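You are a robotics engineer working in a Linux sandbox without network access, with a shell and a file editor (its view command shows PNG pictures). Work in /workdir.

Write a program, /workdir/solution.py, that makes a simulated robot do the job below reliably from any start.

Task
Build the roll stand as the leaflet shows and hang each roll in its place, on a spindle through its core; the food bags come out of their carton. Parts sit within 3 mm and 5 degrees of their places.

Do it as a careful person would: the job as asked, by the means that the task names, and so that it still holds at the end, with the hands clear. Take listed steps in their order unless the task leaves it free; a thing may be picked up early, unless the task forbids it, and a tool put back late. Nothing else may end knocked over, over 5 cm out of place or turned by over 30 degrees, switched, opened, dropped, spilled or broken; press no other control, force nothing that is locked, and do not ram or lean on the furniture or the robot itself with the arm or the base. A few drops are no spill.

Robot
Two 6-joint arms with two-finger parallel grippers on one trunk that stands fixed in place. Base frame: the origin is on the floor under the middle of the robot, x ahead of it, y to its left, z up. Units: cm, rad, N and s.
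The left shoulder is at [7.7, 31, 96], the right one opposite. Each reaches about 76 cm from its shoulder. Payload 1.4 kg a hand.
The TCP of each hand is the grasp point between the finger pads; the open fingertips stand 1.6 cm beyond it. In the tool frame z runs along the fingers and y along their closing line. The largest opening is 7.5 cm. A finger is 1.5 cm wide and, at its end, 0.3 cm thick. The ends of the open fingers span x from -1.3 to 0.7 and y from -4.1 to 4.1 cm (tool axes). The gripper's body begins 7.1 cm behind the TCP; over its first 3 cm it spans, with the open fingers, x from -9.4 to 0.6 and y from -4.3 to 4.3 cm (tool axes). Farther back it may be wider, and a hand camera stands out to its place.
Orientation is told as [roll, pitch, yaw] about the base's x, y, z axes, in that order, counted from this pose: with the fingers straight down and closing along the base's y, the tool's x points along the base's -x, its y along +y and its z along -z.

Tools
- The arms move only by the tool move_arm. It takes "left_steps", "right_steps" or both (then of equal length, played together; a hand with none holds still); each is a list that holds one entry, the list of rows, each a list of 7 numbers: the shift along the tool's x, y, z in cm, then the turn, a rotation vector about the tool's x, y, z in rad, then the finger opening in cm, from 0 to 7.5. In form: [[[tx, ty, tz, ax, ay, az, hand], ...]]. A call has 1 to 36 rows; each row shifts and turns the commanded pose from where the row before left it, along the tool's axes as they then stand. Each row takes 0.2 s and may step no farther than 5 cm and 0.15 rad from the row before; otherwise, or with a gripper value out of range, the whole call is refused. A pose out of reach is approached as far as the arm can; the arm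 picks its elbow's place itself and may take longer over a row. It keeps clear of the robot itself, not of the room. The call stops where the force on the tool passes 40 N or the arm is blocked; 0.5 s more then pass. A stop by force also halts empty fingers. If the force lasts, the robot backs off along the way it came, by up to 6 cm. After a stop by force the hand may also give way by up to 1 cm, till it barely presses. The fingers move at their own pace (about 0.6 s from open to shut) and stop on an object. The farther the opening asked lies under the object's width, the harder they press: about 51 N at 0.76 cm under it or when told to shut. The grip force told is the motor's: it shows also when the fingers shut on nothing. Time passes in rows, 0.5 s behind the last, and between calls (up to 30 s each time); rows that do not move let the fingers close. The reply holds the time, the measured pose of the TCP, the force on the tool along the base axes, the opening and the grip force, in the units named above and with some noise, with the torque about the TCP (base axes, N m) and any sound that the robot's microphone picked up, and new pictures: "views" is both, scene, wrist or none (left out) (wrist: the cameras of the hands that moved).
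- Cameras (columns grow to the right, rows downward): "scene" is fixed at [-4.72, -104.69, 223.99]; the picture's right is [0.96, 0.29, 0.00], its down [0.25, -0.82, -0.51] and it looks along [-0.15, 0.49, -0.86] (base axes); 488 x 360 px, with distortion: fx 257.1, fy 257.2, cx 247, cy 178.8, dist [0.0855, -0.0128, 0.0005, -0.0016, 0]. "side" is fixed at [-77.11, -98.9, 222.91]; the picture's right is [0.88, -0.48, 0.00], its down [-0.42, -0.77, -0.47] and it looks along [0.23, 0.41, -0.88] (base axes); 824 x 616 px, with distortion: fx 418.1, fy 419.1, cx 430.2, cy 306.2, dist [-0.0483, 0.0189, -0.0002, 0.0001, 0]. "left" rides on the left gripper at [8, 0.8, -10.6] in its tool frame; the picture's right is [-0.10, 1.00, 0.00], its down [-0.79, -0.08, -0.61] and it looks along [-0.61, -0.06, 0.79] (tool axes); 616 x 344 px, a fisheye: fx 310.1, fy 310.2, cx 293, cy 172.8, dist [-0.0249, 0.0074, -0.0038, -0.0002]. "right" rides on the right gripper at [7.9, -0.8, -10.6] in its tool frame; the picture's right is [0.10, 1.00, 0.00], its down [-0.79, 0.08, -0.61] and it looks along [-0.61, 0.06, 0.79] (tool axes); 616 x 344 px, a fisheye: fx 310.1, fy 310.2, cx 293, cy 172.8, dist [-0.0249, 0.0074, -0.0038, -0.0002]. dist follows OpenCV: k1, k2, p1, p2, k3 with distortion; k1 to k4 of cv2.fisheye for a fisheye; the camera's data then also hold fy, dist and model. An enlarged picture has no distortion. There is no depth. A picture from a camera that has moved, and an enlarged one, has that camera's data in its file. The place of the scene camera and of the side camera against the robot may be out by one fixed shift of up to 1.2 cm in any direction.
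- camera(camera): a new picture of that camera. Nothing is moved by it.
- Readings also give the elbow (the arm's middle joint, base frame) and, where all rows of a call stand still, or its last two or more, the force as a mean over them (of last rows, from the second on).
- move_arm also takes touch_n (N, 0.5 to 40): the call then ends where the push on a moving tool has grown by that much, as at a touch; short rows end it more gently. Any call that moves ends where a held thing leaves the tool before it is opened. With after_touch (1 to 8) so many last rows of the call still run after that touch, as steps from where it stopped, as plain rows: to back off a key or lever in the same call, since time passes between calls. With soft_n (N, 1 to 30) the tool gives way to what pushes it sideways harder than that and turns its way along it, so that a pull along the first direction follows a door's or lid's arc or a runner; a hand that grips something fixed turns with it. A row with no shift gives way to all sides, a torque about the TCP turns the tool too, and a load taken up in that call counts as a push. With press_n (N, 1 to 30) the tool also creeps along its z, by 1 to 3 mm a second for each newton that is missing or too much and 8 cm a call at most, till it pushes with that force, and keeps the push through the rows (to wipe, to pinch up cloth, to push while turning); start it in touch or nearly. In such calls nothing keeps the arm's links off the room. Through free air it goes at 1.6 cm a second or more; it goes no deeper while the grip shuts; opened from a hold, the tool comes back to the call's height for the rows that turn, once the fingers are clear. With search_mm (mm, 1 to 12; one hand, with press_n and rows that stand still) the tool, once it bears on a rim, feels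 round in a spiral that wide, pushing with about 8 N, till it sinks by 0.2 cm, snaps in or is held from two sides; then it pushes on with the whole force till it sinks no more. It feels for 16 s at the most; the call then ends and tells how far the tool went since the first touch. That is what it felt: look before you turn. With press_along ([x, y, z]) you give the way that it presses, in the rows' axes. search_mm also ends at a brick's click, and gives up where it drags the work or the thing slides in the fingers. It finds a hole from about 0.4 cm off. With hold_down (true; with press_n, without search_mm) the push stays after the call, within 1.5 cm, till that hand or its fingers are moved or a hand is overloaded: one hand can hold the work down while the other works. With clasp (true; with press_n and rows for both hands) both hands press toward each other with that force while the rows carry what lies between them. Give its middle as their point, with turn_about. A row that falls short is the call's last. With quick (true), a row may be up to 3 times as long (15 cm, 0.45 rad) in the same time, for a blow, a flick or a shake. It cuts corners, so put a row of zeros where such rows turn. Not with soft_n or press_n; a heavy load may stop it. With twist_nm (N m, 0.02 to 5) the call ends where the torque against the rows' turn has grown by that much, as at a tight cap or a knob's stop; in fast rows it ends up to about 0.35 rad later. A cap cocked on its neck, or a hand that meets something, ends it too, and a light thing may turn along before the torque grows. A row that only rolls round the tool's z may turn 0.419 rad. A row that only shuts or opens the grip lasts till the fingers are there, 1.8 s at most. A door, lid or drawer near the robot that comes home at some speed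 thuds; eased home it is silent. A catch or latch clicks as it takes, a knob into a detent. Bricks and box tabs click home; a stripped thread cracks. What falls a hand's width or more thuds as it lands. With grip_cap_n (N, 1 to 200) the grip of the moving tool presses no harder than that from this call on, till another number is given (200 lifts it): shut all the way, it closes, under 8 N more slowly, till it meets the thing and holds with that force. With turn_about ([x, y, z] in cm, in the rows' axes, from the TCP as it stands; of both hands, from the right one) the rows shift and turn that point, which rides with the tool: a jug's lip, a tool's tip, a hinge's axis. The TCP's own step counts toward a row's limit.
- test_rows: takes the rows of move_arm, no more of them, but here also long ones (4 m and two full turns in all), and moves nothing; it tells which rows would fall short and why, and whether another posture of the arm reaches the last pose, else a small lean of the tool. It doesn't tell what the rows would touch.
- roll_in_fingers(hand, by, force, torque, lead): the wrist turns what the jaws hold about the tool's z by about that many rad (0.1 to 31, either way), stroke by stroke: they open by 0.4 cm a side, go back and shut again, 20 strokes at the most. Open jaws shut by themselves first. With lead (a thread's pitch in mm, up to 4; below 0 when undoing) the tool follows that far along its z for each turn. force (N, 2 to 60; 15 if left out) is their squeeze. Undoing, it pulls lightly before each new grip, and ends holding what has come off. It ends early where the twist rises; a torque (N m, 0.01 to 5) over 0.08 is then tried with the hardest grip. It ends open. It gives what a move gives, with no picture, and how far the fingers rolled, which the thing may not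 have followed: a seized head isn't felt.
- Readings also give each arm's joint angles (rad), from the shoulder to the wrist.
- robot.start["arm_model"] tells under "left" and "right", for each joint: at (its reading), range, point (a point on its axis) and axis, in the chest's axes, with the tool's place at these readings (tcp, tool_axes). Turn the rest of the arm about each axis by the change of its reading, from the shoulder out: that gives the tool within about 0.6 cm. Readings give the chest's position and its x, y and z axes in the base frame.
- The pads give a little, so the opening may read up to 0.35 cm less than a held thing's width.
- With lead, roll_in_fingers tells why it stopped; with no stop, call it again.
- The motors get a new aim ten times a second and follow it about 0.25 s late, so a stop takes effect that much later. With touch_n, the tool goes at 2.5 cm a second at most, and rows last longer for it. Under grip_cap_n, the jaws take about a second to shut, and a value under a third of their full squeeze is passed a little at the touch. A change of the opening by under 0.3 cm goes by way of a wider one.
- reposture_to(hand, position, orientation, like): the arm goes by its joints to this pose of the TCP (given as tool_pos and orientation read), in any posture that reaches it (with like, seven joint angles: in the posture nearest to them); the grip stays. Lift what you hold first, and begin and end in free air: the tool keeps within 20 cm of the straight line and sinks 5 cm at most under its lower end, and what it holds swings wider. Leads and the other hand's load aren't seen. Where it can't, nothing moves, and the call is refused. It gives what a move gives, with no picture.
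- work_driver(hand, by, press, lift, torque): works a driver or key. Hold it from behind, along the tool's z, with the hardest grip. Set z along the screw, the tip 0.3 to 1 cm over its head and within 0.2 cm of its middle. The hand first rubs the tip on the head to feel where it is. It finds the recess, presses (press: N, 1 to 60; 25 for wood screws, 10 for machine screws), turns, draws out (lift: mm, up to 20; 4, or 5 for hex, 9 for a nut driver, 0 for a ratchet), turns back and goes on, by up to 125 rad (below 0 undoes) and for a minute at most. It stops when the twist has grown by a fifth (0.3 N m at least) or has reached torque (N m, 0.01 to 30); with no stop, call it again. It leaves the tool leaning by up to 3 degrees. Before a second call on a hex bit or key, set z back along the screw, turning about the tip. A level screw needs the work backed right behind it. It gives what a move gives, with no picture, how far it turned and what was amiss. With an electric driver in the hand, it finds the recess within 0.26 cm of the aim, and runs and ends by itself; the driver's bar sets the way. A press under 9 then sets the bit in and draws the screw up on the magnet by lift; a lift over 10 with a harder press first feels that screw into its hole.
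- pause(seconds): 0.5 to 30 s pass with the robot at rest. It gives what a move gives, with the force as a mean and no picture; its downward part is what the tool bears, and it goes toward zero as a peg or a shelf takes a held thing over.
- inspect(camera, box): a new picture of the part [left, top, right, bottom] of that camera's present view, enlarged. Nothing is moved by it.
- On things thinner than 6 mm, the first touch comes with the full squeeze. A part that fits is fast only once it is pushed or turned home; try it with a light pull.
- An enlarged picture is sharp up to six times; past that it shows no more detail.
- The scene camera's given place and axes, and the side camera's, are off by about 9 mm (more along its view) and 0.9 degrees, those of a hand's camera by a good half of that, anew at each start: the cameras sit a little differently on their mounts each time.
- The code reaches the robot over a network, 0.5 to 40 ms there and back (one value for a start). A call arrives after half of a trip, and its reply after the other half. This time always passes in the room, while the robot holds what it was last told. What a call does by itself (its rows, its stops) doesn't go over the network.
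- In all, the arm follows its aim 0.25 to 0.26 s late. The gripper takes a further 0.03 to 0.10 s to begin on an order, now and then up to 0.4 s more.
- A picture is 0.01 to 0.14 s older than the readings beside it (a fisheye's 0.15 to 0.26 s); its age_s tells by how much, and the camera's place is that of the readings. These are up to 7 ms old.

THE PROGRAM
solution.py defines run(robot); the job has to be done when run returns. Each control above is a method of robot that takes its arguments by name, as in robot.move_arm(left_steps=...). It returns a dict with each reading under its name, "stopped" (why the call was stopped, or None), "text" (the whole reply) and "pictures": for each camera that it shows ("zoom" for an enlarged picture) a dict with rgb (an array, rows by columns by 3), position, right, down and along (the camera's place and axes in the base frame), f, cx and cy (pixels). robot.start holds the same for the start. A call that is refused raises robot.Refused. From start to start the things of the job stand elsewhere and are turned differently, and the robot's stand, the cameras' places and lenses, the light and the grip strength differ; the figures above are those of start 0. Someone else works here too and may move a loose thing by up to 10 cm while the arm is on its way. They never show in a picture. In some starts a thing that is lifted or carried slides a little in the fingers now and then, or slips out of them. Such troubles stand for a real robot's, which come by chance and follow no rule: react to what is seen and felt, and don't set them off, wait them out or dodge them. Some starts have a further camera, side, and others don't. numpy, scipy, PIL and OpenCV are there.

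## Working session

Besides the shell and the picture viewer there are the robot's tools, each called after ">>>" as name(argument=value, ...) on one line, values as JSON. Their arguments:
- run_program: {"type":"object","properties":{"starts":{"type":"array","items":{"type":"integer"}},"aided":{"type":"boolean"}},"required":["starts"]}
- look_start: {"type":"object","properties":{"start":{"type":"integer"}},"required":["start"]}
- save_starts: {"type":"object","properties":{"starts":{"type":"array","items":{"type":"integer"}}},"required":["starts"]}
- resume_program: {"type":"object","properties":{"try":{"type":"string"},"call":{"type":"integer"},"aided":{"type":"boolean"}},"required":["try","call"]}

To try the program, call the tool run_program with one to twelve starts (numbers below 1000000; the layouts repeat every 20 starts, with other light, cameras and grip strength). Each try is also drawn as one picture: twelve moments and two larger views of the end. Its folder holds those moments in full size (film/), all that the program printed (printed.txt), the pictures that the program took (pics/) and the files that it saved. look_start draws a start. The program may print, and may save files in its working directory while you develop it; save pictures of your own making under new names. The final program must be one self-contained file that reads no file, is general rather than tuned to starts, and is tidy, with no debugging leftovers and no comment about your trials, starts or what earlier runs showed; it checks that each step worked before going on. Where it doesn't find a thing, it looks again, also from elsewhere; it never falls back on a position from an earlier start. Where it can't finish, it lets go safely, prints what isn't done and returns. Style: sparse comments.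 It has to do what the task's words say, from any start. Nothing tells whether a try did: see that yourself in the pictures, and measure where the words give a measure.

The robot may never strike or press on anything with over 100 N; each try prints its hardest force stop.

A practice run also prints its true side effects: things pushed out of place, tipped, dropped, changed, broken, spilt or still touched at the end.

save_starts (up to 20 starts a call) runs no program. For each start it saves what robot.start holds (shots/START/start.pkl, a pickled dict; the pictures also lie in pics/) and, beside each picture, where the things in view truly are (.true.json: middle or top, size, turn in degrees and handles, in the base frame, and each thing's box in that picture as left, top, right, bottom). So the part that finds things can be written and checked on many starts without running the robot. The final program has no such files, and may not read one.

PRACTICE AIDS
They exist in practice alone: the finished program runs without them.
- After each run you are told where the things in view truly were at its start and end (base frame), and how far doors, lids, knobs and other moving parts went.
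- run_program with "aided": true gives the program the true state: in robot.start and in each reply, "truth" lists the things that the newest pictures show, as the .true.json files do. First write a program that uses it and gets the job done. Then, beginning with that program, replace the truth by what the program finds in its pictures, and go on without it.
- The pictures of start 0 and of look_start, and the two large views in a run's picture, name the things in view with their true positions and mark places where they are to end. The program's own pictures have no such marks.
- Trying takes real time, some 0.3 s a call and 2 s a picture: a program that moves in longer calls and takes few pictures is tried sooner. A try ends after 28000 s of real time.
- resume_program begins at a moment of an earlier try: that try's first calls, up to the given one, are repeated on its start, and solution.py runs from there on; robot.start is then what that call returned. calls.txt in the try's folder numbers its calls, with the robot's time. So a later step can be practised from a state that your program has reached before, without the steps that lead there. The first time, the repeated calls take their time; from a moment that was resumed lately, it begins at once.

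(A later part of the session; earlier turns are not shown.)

>>> run_program(starts=[200,201,202,203,204,205,206,207,208,209,210,211], aided=false)

```text
start 200: the program ran to its end; ended at 1031 s after 485 calls; force stops 0; side effects: none; picture: runs/031_start200/film.png
truly, at the start (base frame, cm): roll stand base middle [55.5, 0.2, 76.1], turned -90.0 degrees; slotted side panel middle [55.3, 42.7, 80.9], turned 0.0 degrees; notched tie rail middle [55.3, 35.1, 77.1], turned 0.0 degrees; slotted side panel middle [55.3, 38.9, 80.9], turned 0.0 degrees; notched tie rail middle [55.3, 31.3, 77.1], turned 0.0 degrees; roll spindle middle [55.4, 28.0, 76.5], turned 0.0 degrees; white food bag roll middle [50.2, -40.5, 77.0], turned 0.0 degrees; roll spindle middle [55.4, 24.7, 76.5], turned 0.0 degrees; blue cling film roll middle [55.7, -25.9, 76.5], turned 0.0 degrees; roll spindle middle [55.4, 21.4, 76.5], turned 0.0 degrees; brown baking paper roll middle [55.6, -18.6, 76.9], turned 0.0 degrees; roll spindle middle [55.4, 18.1, 76.5], turned 0.0 degrees; silver foil roll middle [55.7, -33.2, 76.5], turned 0.0 degrees; opened carton middle [56.0, -40.5, 78.3], turned -90.0 degrees
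truly, at the end (base frame, cm): roll stand base middle [55.5, 0.2, 76.1], turned -90.0 degrees; slotted side panel middle [55.4, 11.4, 82.4], turned 0.0 degrees; notched tie rail middle [67.6, 0.2, 86.3], turned -90.0 degrees; slotted side panel middle [55.5, -11.0, 82.4], turned 0.0 degrees; notched tie rail middle [43.2, 0.1, 80.9], turned -90.0 degrees; roll spindle middle [52.7, 0.2, 83.0], turned -90.0 degrees; white food bag roll middle [46.9, 0.1, 81.1], turned 90.0 degrees; roll spindle middle [58.1, 0.2, 84.2], turned -90.0 degrees; blue cling film roll middle [52.7, 0.2, 82.3], turned 90.0 degrees; roll spindle middle [63.8, 0.3, 85.4], turned -90.0 degrees; brown baking paper roll middle [58.1, 0.2, 83.5], turned 90.0 degrees; roll spindle middle [47.0, 0.2, 81.7], turned -90.0 degrees; silver foil roll middle [63.8, 0.0, 84.8], turned 92.0 degrees; opened carton middle [56.0, -40.5, 78.3], turned -90.0 degrees
The stand is built and the rolls hang.

start 201: the program ran to its end; ended at 1070 s after 505 calls; force stops 0; side effects: none; picture: runs/031_start201/film.png
truly, at the start (base frame, cm): roll stand base middle [42.8, 6.2, 76.1], turned -87.0 degrees; slotted side panel middle [40.6, 48.6, 80.9], turned 3.0 degrees; notched tie rail middle [41.0, 41.0, 77.1], turned 3.0 degrees; slotted side panel middle [40.8, 44.8, 80.9], turned 3.0 degrees; notched tie rail middle [41.2, 37.2, 77.1], turned 3.0 degrees; roll spindle middle [41.4, 33.9, 76.5], turned 3.0 degrees; white food bag roll middle [39.4, -34.8, 77.0], turned 3.0 degrees; roll spindle middle [41.5, 30.6, 76.5], turned 3.0 degrees; blue cling film roll middle [44.1, -19.9, 76.5], turned 3.0 degrees; roll spindle middle [41.7, 27.3, 76.5], turned 3.0 degrees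; brown baking paper roll middle [43.7, -12.6, 76.9], turned 3.0 degrees; roll spindle middle [41.9, 24.0, 76.5], turned 3.0 degrees; silver foil roll middle [39.7, -27.4, 76.5], turned 2.0 degrees; green parts board middle [53.3, 6.7, 75.1], turned -87.0 degrees; opened carton middle [45.1, -34.5, 78.3], turned -87.0 degrees; roll stand leaflet middle [72.2, -14.4, 88.0], turned -87.0 degrees
truly, at the end (base frame, cm): roll stand base middle [42.8, 6.2, 76.1], turned -87.0 degrees; slotted side panel middle [42.1, 17.3, 82.4], turned 3.0 degrees; notched tie rail middle [30.6, 5.5, 80.9], turned -87.0 degrees; slotted side panel middle [43.4, -5.0, 82.4], turned 3.0 degrees; notched tie rail middle [54.9, 6.8, 86.3], turned -87.0 degrees; roll spindle middle [40.0, 5.9, 83.0], turned -87.0 degrees; white food bag roll middle [34.4, 5.7, 81.1], turned 93.0 degrees; roll spindle middle [45.5, 6.4, 84.2], turned -87.0 degrees; blue cling film roll middle [39.9, 6.0, 82.3], turned 93.0 degrees; roll spindle middle [51.2, 6.6, 85.4], turned -87.0 degrees; brown baking paper roll middle [45.5, 6.3, 83.5], turned 93.0 degrees; roll spindle middle [34.4, 5.8, 81.7], turned -87.0 degrees; silver foil roll middle [51.1, 6.6, 84.7], turned 93.0 degrees; opened carton middle [45.1, -34.5, 78.3], turned -87.0 degrees
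The stand is built and the rolls hang.

start 202: the program ran to its end; ended at 1196 s after 566 calls; force stops 0; side effects: none; picture: runs/031_start202/film.png
truly, at the start (base frame, cm): roll stand base middle [46.5, -8.0, 76.1], turned -87.0 degrees; slotted side panel middle [44.1, 34.4, 80.9], turned 3.0 degrees; notched tie rail middle [44.5, 26.8, 77.1], turned 3.0 degrees; slotted side panel middle [44.3, 30.6, 80.9], turned 3.0 degrees; notched tie rail middle [44.7, 23.0, 77.1], turned 3.0 degrees; roll spindle middle [44.9, 19.7, 76.5], turned 3.0 degrees; white food bag roll middle [43.3, -49.0, 77.0], turned 3.0 degrees; roll spindle middle [44.6, 42.5, 74.1], turned 2.0 degrees; blue cling film roll middle [48.0, -34.1, 76.5], turned 3.0 degrees; roll spindle middle [45.3, 13.1, 76.5], turned 3.0 degrees; brown baking paper roll middle [47.6, -26.8, 76.9], turned 3.0 degrees; roll spindle middle [45.5, 9.8, 76.5], turned 3.0 degrees; silver foil roll middle [48.4, -41.4, 76.5], turned 3.0 degrees; opened carton middle [49.0, -48.7, 78.3], turned -87.0 degrees; green parts board middle [57.0, -7.5, 75.1], turned -87.0 degrees; roll stand leaflet middle [76.1, -28.4, 88.0], turned -87.0 degrees
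truly, at the end (base frame, cm): roll stand base middle [46.5, -8.0, 76.1], turned -87.0 degrees; slotted side panel middle [45.8, 3.1, 82.4], turned 3.0 degrees; notched tie rail middle [34.3, -8.7, 80.9], turned -87.0 degrees; slotted side panel middle [47.1, -19.2, 82.4], turned 3.0 degrees; notched tie rail middle [58.6, -7.4, 86.3], turned -87.0 degrees; roll spindle middle [49.3, -7.9, 84.2], turned -87.0 degrees; white food bag roll middle [38.0, -8.4, 81.1], turned 94.0 degrees; roll spindle middle [38.1, -8.5, 81.7], turned -87.0 degrees; blue cling film roll middle [43.8, -8.3, 82.2], turned 93.0 degrees; roll spindle middle [54.9, -7.5, 85.4], turned -87.0 degrees; brown baking paper roll middle [49.2, -7.9, 83.5], turned 94.0 degrees; roll spindle middle [43.7, -8.2, 83.0], turned -87.0 degrees; silver foil roll middle [54.9, -7.5, 84.7], turned 93.0 degrees; opened carton middle [49.0, -48.7, 78.3], turned -87.0 degrees
Setback: the blue roll does not sit in its place.
The stand is built and the rolls hang.

start 203: the program ran to its end; ended at 1029 s after 503 calls; force stops 0; side effects: none; picture: runs/031_start203/film.png
truly, at the start (base frame, cm): roll stand base middle [51.7, 2.3, 76.1], turned -88.0 degrees; slotted side panel middle [49.9, 44.8, 80.9], turned 2.0 degrees; notched tie rail middle [50.2, 37.2, 77.1], turned 2.0 degrees; slotted side panel middle [50.1, 41.0, 80.9], turned 2.0 degrees; notched tie rail middle [50.4, 33.4, 77.1], turned 2.0 degrees; roll spindle middle [50.5, 30.1, 76.5], turned 2.0 degrees; white food bag roll middle [48.0, -38.6, 77.0], turned 2.0 degrees; roll spindle middle [50.7, 26.8, 76.5], turned 2.0 degrees; blue cling film roll middle [52.8, -23.7, 76.5], turned 2.0 degrees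; roll spindle middle [50.8, 23.5, 76.5], turned 2.0 degrees; brown baking paper roll middle [52.5, -16.4, 76.9], turned 2.0 degrees; roll spindle middle [51.0, 20.2, 76.5], turned 2.0 degrees; silver foil roll middle [53.1, -31.0, 76.5], turned 2.0 degrees; opened carton middle [53.7, -38.3, 78.3], turned -88.0 degrees; green parts board middle [62.2, 2.8, 75.1], turned -88.0 degrees
truly, at the end (base frame, cm): roll stand base middle [51.7, 2.3, 76.1], turned -88.0 degrees; slotted side panel middle [51.2, 13.5, 82.4], turned 2.0 degrees; notched tie rail middle [39.4, 1.8, 80.9], turned -88.0 degrees; slotted side panel middle [52.1, -8.9, 82.4], turned 2.0 degrees; notched tie rail middle [63.8, 2.8, 86.3], turned -88.0 degrees; roll spindle middle [48.7, 2.3, 83.0], turned -88.0 degrees; white food bag roll middle [43.2, 2.0, 81.0], turned 92.0 degrees; roll spindle middle [54.3, 2.5, 84.2], turned -88.0 degrees; blue cling film roll middle [48.8, 2.3, 82.3], turned 92.0 degrees; roll spindle middle [60.0, 2.6, 85.4], turned -88.0 degrees; brown baking paper roll middle [54.3, 2.5, 83.5], turned 92.0 degrees; roll spindle middle [43.3, 2.1, 81.7], turned -88.0 degrees; silver foil roll middle [60.1, 2.8, 84.7], turned 92.0 degrees; opened carton middle [53.5, -38.4, 78.3], turned -88.0 degrees
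The stand is built and the rolls hang.

start 204: the program ran to its end; ended at 1046 s after 509 calls; force stops 0; side effects: none; picture: runs/031_start204/film.png
truly, at the start (base frame, cm): roll stand base middle [43.3, -1.3, 76.1], turned -88.0 degrees; slotted side panel middle [41.5, 41.1, 80.9], turned 2.0 degrees; notched tie rail middle [41.9, 33.5, 77.1], turned 2.0 degrees; slotted side panel middle [41.7, 37.3, 80.9], turned 2.0 degrees; notched tie rail middle [42.0, 29.7, 77.1], turned 2.0 degrees; roll spindle middle [42.1, 26.4, 76.5], turned 2.0 degrees; white food bag roll middle [36.2, -50.4, 75.5], turned 171.0 degrees; roll spindle middle [42.3, 23.1, 76.5], turned 2.0 degrees; blue cling film roll middle [44.3, -27.4, 76.5], turned 2.0 degrees; roll spindle middle [42.4, 19.8, 76.5], turned 2.0 degrees; brown baking paper roll middle [44.0, -20.1, 76.9], turned 2.0 degrees; roll spindle middle [42.5, 16.5, 76.5], turned 2.0 degrees; silver foil roll middle [44.6, -34.7, 76.5], turned 2.0 degrees; opened carton middle [45.1, -42.0, 78.3], turned -88.0 degrees; green parts board middle [53.8, -0.9, 75.1], turned -88.0 degrees; roll stand leaflet middle [72.5, -22.2, 88.0], turned -88.0 degrees
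truly, at the end (base frame, cm): roll stand base middle [43.3, -1.3, 76.1], turned -88.0 degrees; slotted side panel middle [42.9, 9.8, 82.4], turned 2.0 degrees; notched tie rail middle [31.1, -1.9, 80.9], turned -88.0 degrees; slotted side panel middle [43.7, -12.5, 82.4], turned 2.0 degrees; notched tie rail middle [55.5, -0.8, 86.3], turned -88.0 degrees; roll spindle middle [40.5, -1.4, 83.0], turned -88.0 degrees; white food bag roll middle [35.1, -1.7, 81.0], turned -88.0 degrees; roll spindle middle [46.2, -1.1, 84.2], turned -88.0 degrees; blue cling film roll middle [40.5, -1.5, 82.3], turned 92.0 degrees; roll spindle middle [51.6, -0.9, 85.4], turned -88.0 degrees; brown baking paper roll middle [46.1, -1.4, 83.5], turned 92.0 degrees; roll spindle middle [35.0, -1.6, 81.7], turned -88.0 degrees; silver foil roll middle [51.6, -1.0, 84.7], turned 92.0 degrees; opened carton middle [45.1, -42.0, 78.3], turned -88.0 degrees
The stand is built and the rolls hang.

start 205: the program ran to its end; ended at 1074 s after 517 calls; force stops 0; side effects: none; picture: runs/031_start205/film.png
truly, at the start (base frame, cm): roll stand base middle [45.9, 4.5, 76.1], turned 88.0 degrees; slotted side panel middle [46.7, 44.4, 80.9], turned -1.0 degrees; notched tie rail middle [46.6, 36.8, 77.1], turned -1.0 degrees; slotted side panel middle [46.6, 40.6, 80.9], turned -1.0 degrees; notched tie rail middle [46.5, 33.0, 77.1], turned -1.0 degrees; roll spindle middle [46.5, 29.7, 76.5], turned -1.0 degrees; white food bag roll middle [40.2, -38.7, 77.0], turned -1.0 degrees; roll spindle middle [46.4, 26.4, 76.5], turned -1.0 degrees; blue cling film roll middle [45.9, -24.2, 76.5], turned -1.0 degrees; roll spindle middle [46.4, 23.1, 76.5], turned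 -1.0 degrees; brown baking paper roll middle [45.9, -16.9, 76.9], turned -1.0 degrees; roll spindle middle [46.4, 19.8, 76.5], turned -1.0 degrees; silver foil roll middle [45.8, -31.5, 76.5], turned -1.0 degrees; opened carton middle [45.9, -38.8, 78.3], turned -91.0 degrees; green parts board middle [56.7, 1.8, 75.1], turned -91.0 degrees
truly, at the end (base frame, cm): roll stand base middle [45.9, 4.5, 76.1], turned 88.0 degrees; slotted side panel middle [46.3, 15.7, 82.4], turned -2.0 degrees; notched tie rail middle [33.7, 4.8, 80.9], turned -92.0 degrees; slotted side panel middle [45.4, -6.7, 82.4], turned -2.0 degrees; notched tie rail middle [58.1, 4.1, 86.3], turned -92.0 degrees; roll spindle middle [48.8, 4.5, 84.2], turned -92.0 degrees; white food bag roll middle [37.5, 4.7, 81.0], turned 88.0 degrees; roll spindle middle [54.3, 4.2, 85.4], turned -92.0 degrees; blue cling film roll middle [43.0, 4.4, 82.2], turned 88.0 degrees; roll spindle middle [43.0, 4.7, 83.0], turned -92.0 degrees; brown baking paper roll middle [48.7, 4.4, 83.5], turned 88.0 degrees; roll spindle middle [37.6, 4.8, 81.7], turned -92.0 degrees; silver foil roll middle [54.4, 4.3, 84.8], turned 87.0 degrees; opened carton middle [45.9, -38.8, 78.3], turned -91.0 degrees
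The stand is built and the rolls hang.

start 206: the program ran to its end; ended at 870 s after 396 calls; force stops 0; side effects: none; picture: runs/031_start206/film.png
truly, at the start (base frame, cm): roll stand base middle [46.1, 8.3, 76.1], turned -90.0 degrees; slotted side panel middle [45.9, 50.8, 80.9], turned 0.0 degrees; notched tie rail middle [46.0, 43.2, 77.1], turned 0.0 degrees; slotted side panel middle [45.9, 47.0, 80.9], turned 0.0 degrees; notched tie rail middle [46.0, 39.4, 77.1], turned 0.0 degrees; roll spindle middle [46.0, 36.1, 76.5], turned 0.0 degrees; white food bag roll middle [35.4, -44.1, 75.5], turned -7.0 degrees; roll spindle middle [46.0, 32.8, 76.5], turned 0.0 degrees; blue cling film roll middle [46.2, -17.8, 76.5], turned 0.0 degrees; roll spindle middle [46.0, 29.5, 76.5], turned 0.0 degrees; brown baking paper roll middle [46.2, -10.5, 76.9], turned 0.0 degrees; roll spindle middle [46.0, 26.2, 76.5], turned 0.0 degrees; silver foil roll middle [46.2, -25.1, 76.5], turned 0.0 degrees; opened carton middle [46.5, -32.4, 78.3], turned -90.0 degrees
truly, at the end (base frame, cm): roll stand base middle [46.1, 8.3, 76.1], turned -90.0 degrees; slotted side panel middle [46.0, 19.5, 82.4], turned 0.0 degrees; notched tie rail middle [33.8, 8.2, 80.9], turned -90.0 degrees; slotted side panel middle [46.0, -2.9, 82.4], turned 0.0 degrees; notched tie rail middle [58.2, 8.4, 86.3], turned -90.0 degrees; roll spindle middle [43.2, 8.3, 83.0], turned -90.0 degrees; white food bag roll middle [37.5, 8.3, 81.1], turned 91.0 degrees; roll spindle middle [48.9, 8.4, 84.2], turned -90.0 degrees; blue cling film roll middle [43.1, 8.3, 82.3], turned 90.0 degrees; roll spindle middle [54.4, 8.4, 85.4], turned -90.0 degrees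; brown baking paper roll middle [48.9, 8.2, 83.5], turned 90.0 degrees; roll spindle middle [37.5, 8.3, 81.7], turned -90.0 degrees; silver foil roll middle [54.4, 8.2, 84.7], turned 90.0 degrees; opened carton middle [46.5, -32.4, 78.3], turned -90.0 degrees
The stand is built and the rolls hang.

start 207: the program ran to its end; ended at 1082 s after 484 calls; force stops 0; side effects: none; picture: runs/031_start207/film.png
truly, at the start (base frame, cm): roll stand base middle [51.8, -13.6, 76.1], turned -89.0 degrees; slotted side panel middle [50.9, 28.9, 80.9], turned 1.0 degrees; notched tie rail middle [51.1, 21.3, 77.1], turned 1.0 degrees; slotted side panel middle [51.0, 25.1, 80.9], turned 1.0 degrees; notched tie rail middle [51.1, 17.5, 77.1], turned 1.0 degrees; roll spindle middle [51.2, 14.2, 76.5], turned 1.0 degrees; white food bag roll middle [44.9, -64.0, 75.6], turned -178.0 degrees; roll spindle middle [51.3, 10.9, 76.5], turned 1.0 degrees; blue cling film roll middle [52.3, -39.7, 76.5], turned 1.0 degrees; roll spindle middle [51.4, 7.6, 76.5], turned 1.0 degrees; brown baking paper roll middle [52.2, -32.4, 76.9], turned 1.0 degrees; roll spindle middle [51.4, 4.3, 76.5], turned 1.0 degrees; silver foil roll middle [52.5, -47.0, 76.5], turned 1.0 degrees; opened carton middle [52.9, -54.3, 78.3], turned -89.0 degrees; green parts board middle [62.3, -13.4, 75.1], turned -89.0 degrees
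truly, at the end (base frame, cm): roll stand base middle [51.8, -13.6, 76.1], turned -89.0 degrees; slotted side panel middle [51.5, -2.4, 82.4], turned 1.0 degrees; notched tie rail middle [63.9, -13.3, 86.3], turned -89.0 degrees; slotted side panel middle [52.0, -24.8, 82.4], turned 1.0 degrees; notched tie rail middle [39.6, -13.8, 80.9], turned -89.0 degrees; roll spindle middle [49.0, -13.6, 83.0], turned -89.0 degrees; white food bag roll middle [43.5, -13.8, 81.1], turned 91.0 degrees; roll spindle middle [54.5, -13.5, 84.2], turned -89.0 degrees; blue cling film roll middle [48.9, -13.8, 82.3], turned 91.0 degrees; roll spindle middle [60.1, -13.3, 85.4], turned -89.0 degrees; brown baking paper roll middle [54.5, -13.5, 83.5], turned 91.0 degrees; roll spindle middle [43.4, -13.7, 81.7], turned 91.0 degrees; silver foil roll middle [60.1, -13.4, 84.7], turned 91.0 degrees; opened carton middle [52.9, -54.3, 78.3], turned -89.0 degrees
Setback: the silver slipped out of the right hand.
Setback: the brown is not where it was.
The stand is built and the rolls hang.

start 208: the program ran to its end; ended at 1038 s after 469 calls; force stops 0; side effects: none; picture: runs/031_start208/film.png
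truly, at the start (base frame, cm): roll stand base middle [47.7, -3.4, 76.1], turned -92.0 degrees; slotted side panel middle [48.9, 39.1, 80.9], turned -2.0 degrees; notched tie rail middle [48.7, 31.5, 77.1], turned -2.0 degrees; slotted side panel middle [48.8, 35.3, 80.9], turned -2.0 degrees; notched tie rail middle [48.6, 27.7, 77.1], turned -2.0 degrees; roll spindle middle [48.5, 24.4, 76.5], turned -2.0 degrees; white food bag roll middle [43.9, -54.8, 75.6], turned -10.0 degrees; roll spindle middle [48.4, 21.1, 76.5], turned -2.0 degrees; blue cling film roll middle [46.9, -29.5, 76.5], turned -2.0 degrees; roll spindle middle [48.3, 17.8, 76.5], turned -2.0 degrees; brown baking paper roll middle [47.2, -22.2, 76.9], turned -2.0 degrees; roll spindle middle [48.2, 14.5, 76.5], turned -2.0 degrees; silver foil roll middle [46.7, -36.8, 76.5], turned -2.0 degrees; opened carton middle [46.8, -44.1, 78.3], turned -92.0 degrees; green parts board middle [58.2, -3.7, 75.1], turned -92.0 degrees; roll stand leaflet middle [75.4, -26.2, 88.0], turned -92.0 degrees
truly, at the end (base frame, cm): roll stand base middle [47.7, -3.4, 76.1], turned -92.0 degrees; slotted side panel middle [48.0, 7.8, 82.4], turned -2.0 degrees; notched tie rail middle [35.4, -3.0, 80.9], turned -92.0 degrees; slotted side panel middle [47.3, -14.6, 82.4], turned -2.0 degrees; notched tie rail middle [59.8, -3.8, 86.3], turned -92.0 degrees; roll spindle middle [44.8, -3.2, 83.0], turned -92.0 degrees; white food bag roll middle [39.2, -3.2, 81.0], turned 88.0 degrees; roll spindle middle [50.5, -3.4, 84.2], turned -92.0 degrees; blue cling film roll middle [44.7, -3.2, 82.3], turned 88.0 degrees; roll spindle middle [56.1, -3.5, 85.4], turned -92.0 degrees; brown baking paper roll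 middle [50.4, -3.4, 83.5], turned 88.0 degrees; roll spindle middle [39.3, -3.1, 81.7], turned -92.0 degrees; silver foil roll middle [56.0, -3.8, 84.7], turned 89.0 degrees; opened carton middle [46.8, -44.1, 78.3], turned -92.0 degrees
Setback: zero-size array to reduction operation minimum which has no identity.
solution.py:1460: RuntimeWarning: Mean of empty slice.
  return np.tanh(steps).mean((2, 3)).sum(0)
  ret = um.true_divide(
Setback: zero-size array to reduction operation minimum which has no identity.
The stand is built and the rolls hang.

start 209: the program ran to its end; ended at 1148 s after 534 calls; force stops 0; side effects: none; picture: runs/031_start209/film.png
truly, at the start (base frame, cm): roll stand base middle [35.4, 11.1, 76.1], turned -90.0 degrees; slotted side panel middle [35.1, 53.6, 80.9], turned 0.0 degrees; notched tie rail middle [35.2, 46.0, 77.1], turned 0.0 degrees; slotted side panel middle [35.1, 49.8, 80.9], turned 0.0 degrees; notched tie rail middle [35.2, 42.2, 77.1], turned 0.0 degrees; roll spindle middle [35.2, 38.9, 76.5], turned 0.0 degrees; white food bag roll middle [30.3, -29.6, 77.0], turned 0.0 degrees; roll spindle middle [35.3, 35.6, 76.5], turned 0.0 degrees; blue cling film roll middle [43.0, -14.7, 76.5], turned 1.0 degrees; roll spindle middle [35.3, 32.3, 76.5], turned 0.0 degrees; brown baking paper roll middle [35.6, -7.7, 76.9], turned 0.0 degrees; roll spindle middle [35.3, 29.0, 76.5], turned 0.0 degrees; silver foil roll middle [35.7, -22.3, 76.5], turned 0.0 degrees; green parts board middle [45.9, 11.2, 75.1], turned -90.0 degrees; opened carton middle [36.0, -29.6, 78.3], turned -90.0 degrees; roll stand leaflet middle [64.0, -10.7, 88.0], turned -90.0 degrees
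truly, at the end (base frame, cm): roll stand base middle [35.4, 11.1, 76.1], turned -90.0 degrees; slotted side panel middle [35.3, 22.3, 82.4], turned 1.0 degrees; notched tie rail middle [23.2, 10.9, 80.9], turned -90.0 degrees; slotted side panel middle [35.5, -0.1, 82.4], turned 1.0 degrees; notched tie rail middle [47.5, 11.2, 86.3], turned -89.0 degrees; roll spindle middle [27.0, 11.1, 81.7], turned -89.0 degrees; white food bag roll middle [26.9, 11.1, 81.0], turned 91.0 degrees; roll spindle middle [32.6, 11.1, 83.0], turned -90.0 degrees; blue cling film roll middle [32.5, 10.9, 82.3], turned 90.0 degrees; roll spindle middle [38.2, 11.3, 84.2], turned -90.0 degrees; brown baking paper roll middle [38.1, 11.1, 83.5], turned 91.0 degrees; roll spindle middle [43.9, 11.2, 85.4], turned -89.0 degrees; silver foil roll middle [43.8, 11.1, 84.7], turned 91.0 degrees; opened carton middle [36.1, -29.6, 78.3], turned -90.0 degrees
The stand is built and the rolls hang.

start 210: the program ran to its end; ended at 1022 s after 464 calls; force stops 0; side effects: none; picture: runs/031_start210/film.png
truly, at the start (base frame, cm): roll stand base middle [41.2, -13.3, 76.1], turned -90.0 degrees; slotted side panel middle [41.3, 29.2, 80.9], turned 0.0 degrees; notched tie rail middle [41.3, 21.6, 77.1], turned 0.0 degrees; slotted side panel middle [41.3, 25.4, 80.9], turned 0.0 degrees; notched tie rail middle [41.3, 17.8, 77.1], turned 0.0 degrees; roll spindle middle [41.3, 14.5, 76.5], turned 0.0 degrees; white food bag roll middle [26.3, -52.8, 76.7], turned 88.0 degrees; roll spindle middle [41.3, 11.2, 76.5], turned 0.0 degrees; blue cling film roll middle [45.7, -39.8, 76.5], turned -170.0 degrees; roll spindle middle [41.3, 7.9, 76.5], turned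 0.0 degrees; brown baking paper roll middle [41.2, -32.1, 76.9], turned 0.0 degrees; roll spindle middle [41.3, 4.6, 76.5], turned 0.0 degrees; silver foil roll middle [41.1, -46.7, 76.5], turned 0.0 degrees; opened carton middle [41.3, -54.0, 78.3], turned -90.0 degrees; green parts board middle [51.7, -13.3, 75.1], turned -90.0 degrees; roll stand leaflet middle [69.5, -35.4, 88.0], turned -90.0 degrees
truly, at the end (base frame, cm): roll stand base middle [41.2, -13.3, 76.1], turned -90.0 degrees; slotted side panel middle [41.2, -2.1, 82.4], turned 0.0 degrees; notched tie rail middle [29.0, -13.3, 80.9], turned -90.0 degrees; slotted side panel middle [41.2, -24.5, 82.4], turned 0.0 degrees; notched tie rail middle [53.4, -13.3, 86.3], turned 90.0 degrees; roll spindle middle [38.3, -13.3, 83.0], turned -90.0 degrees; white food bag roll middle [33.1, -13.2, 81.1], turned -90.0 degrees; roll spindle middle [43.9, -13.3, 84.2], turned -90.0 degrees; blue cling film roll middle [38.3, -13.4, 82.3], turned -90.0 degrees; roll spindle middle [49.7, -13.3, 85.4], turned -90.0 degrees; brown baking paper roll middle [43.9, -13.2, 83.5], turned 90.0 degrees; roll spindle middle [32.9, -13.3, 81.7], turned -90.0 degrees; silver foil roll middle [49.7, -13.5, 84.7], turned 90.0 degrees; opened carton middle [41.3, -54.0, 78.3], turned -90.0 degrees
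The stand is built and the rolls hang.

start 211: the program ran to its end; ended at 1000 s after 448 calls; force stops 0; side effects: none; picture: runs/031_start211/film.png
truly, at the start (base frame, cm): roll stand base middle [50.6, 11.4, 76.1], turned -92.0 degrees; slotted side panel middle [51.8, 53.9, 80.9], turned -2.0 degrees; notched tie rail middle [51.6, 46.3, 77.1], turned -2.0 degrees; slotted side panel middle [51.7, 50.1, 80.9], turned -2.0 degrees; notched tie rail middle [51.5, 42.5, 77.1], turned -2.0 degrees; roll spindle middle [51.4, 39.1, 76.5], turned -2.0 degrees; white food bag roll middle [44.2, -39.9, 75.5], turned -15.0 degrees; roll spindle middle [51.3, 35.8, 76.5], turned -2.0 degrees; blue cling film roll middle [49.8, -14.7, 76.5], turned -2.0 degrees; roll spindle middle [51.2, 32.6, 76.5], turned -2.0 degrees; brown baking paper roll middle [50.0, -7.4, 76.9], turned -2.0 degrees; roll spindle middle [51.1, 29.3, 76.5], turned -2.0 degrees; silver foil roll middle [49.6, -22.0, 76.5], turned -2.0 degrees; opened carton middle [49.6, -29.3, 78.3], turned -92.0 degrees
truly, at the end (base frame, cm): roll stand base middle [50.6, 11.4, 76.1], turned -92.0 degrees; slotted side panel middle [50.8, 22.6, 82.4], turned -2.0 degrees; notched tie rail middle [62.7, 11.0, 86.3], turned 89.0 degrees; slotted side panel middle [50.2, 0.2, 82.4], turned -2.0 degrees; notched tie rail middle [38.4, 11.8, 80.9], turned -92.0 degrees; roll spindle middle [47.7, 11.5, 83.0], turned -92.0 degrees; white food bag roll middle [41.9, 11.7, 81.0], turned 88.0 degrees; roll spindle middle [53.3, 11.3, 84.2], turned -92.0 degrees; blue cling film roll middle [47.6, 11.4, 82.3], turned 88.0 degrees; roll spindle middle [59.0, 11.2, 85.4],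 turned -92.0 degrees; brown baking paper roll middle [53.4, 11.4, 83.5], turned 88.0 degrees; roll spindle middle [42.0, 11.6, 81.7], turned -92.0 degrees; silver foil roll middle [58.9, 11.1, 84.8], turned 89.0 degrees; opened carton middle [49.6, -29.3, 78.3], turned -92.0 degrees
Setback: no hand can bring the rail to its place.
The stand is built and the rolls hang.
```

```bash
cd /workdir && ls runs/031_start208 runs/031_start208/film && cat runs/031_start208/printed.txt && ls runs/031_start208/pics | wc -l; df -h . | tail -1
```

```text
runs/031_start208:
calls.txt
film
film.png
pics
printed.txt
solution.py

runs/031_start208/film:
00_0s.png
01_47s.png
02_72s.png
03_116s.png
04_156s.png
05_256s.png
06_319s.png
07_452s.png
08_562s.png
09_774s.png
10_908s.png
11_1038s.png
Setback: zero-size array to reduction operation minimum which has no identity.
solution.py:1460: RuntimeWarning: Mean of empty slice.
  return np.tanh(steps).mean((2, 3)).sum(0)
numpy/_core/_methods.py:136: RuntimeWarning: invalid value encountered in divide
  ret = um.true_divide(
Setback: zero-size array to reduction operation minimum which has no identity.
The stand is built and the rolls hang.
408
/dev/vda        252G   15G   67G  18% /
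```

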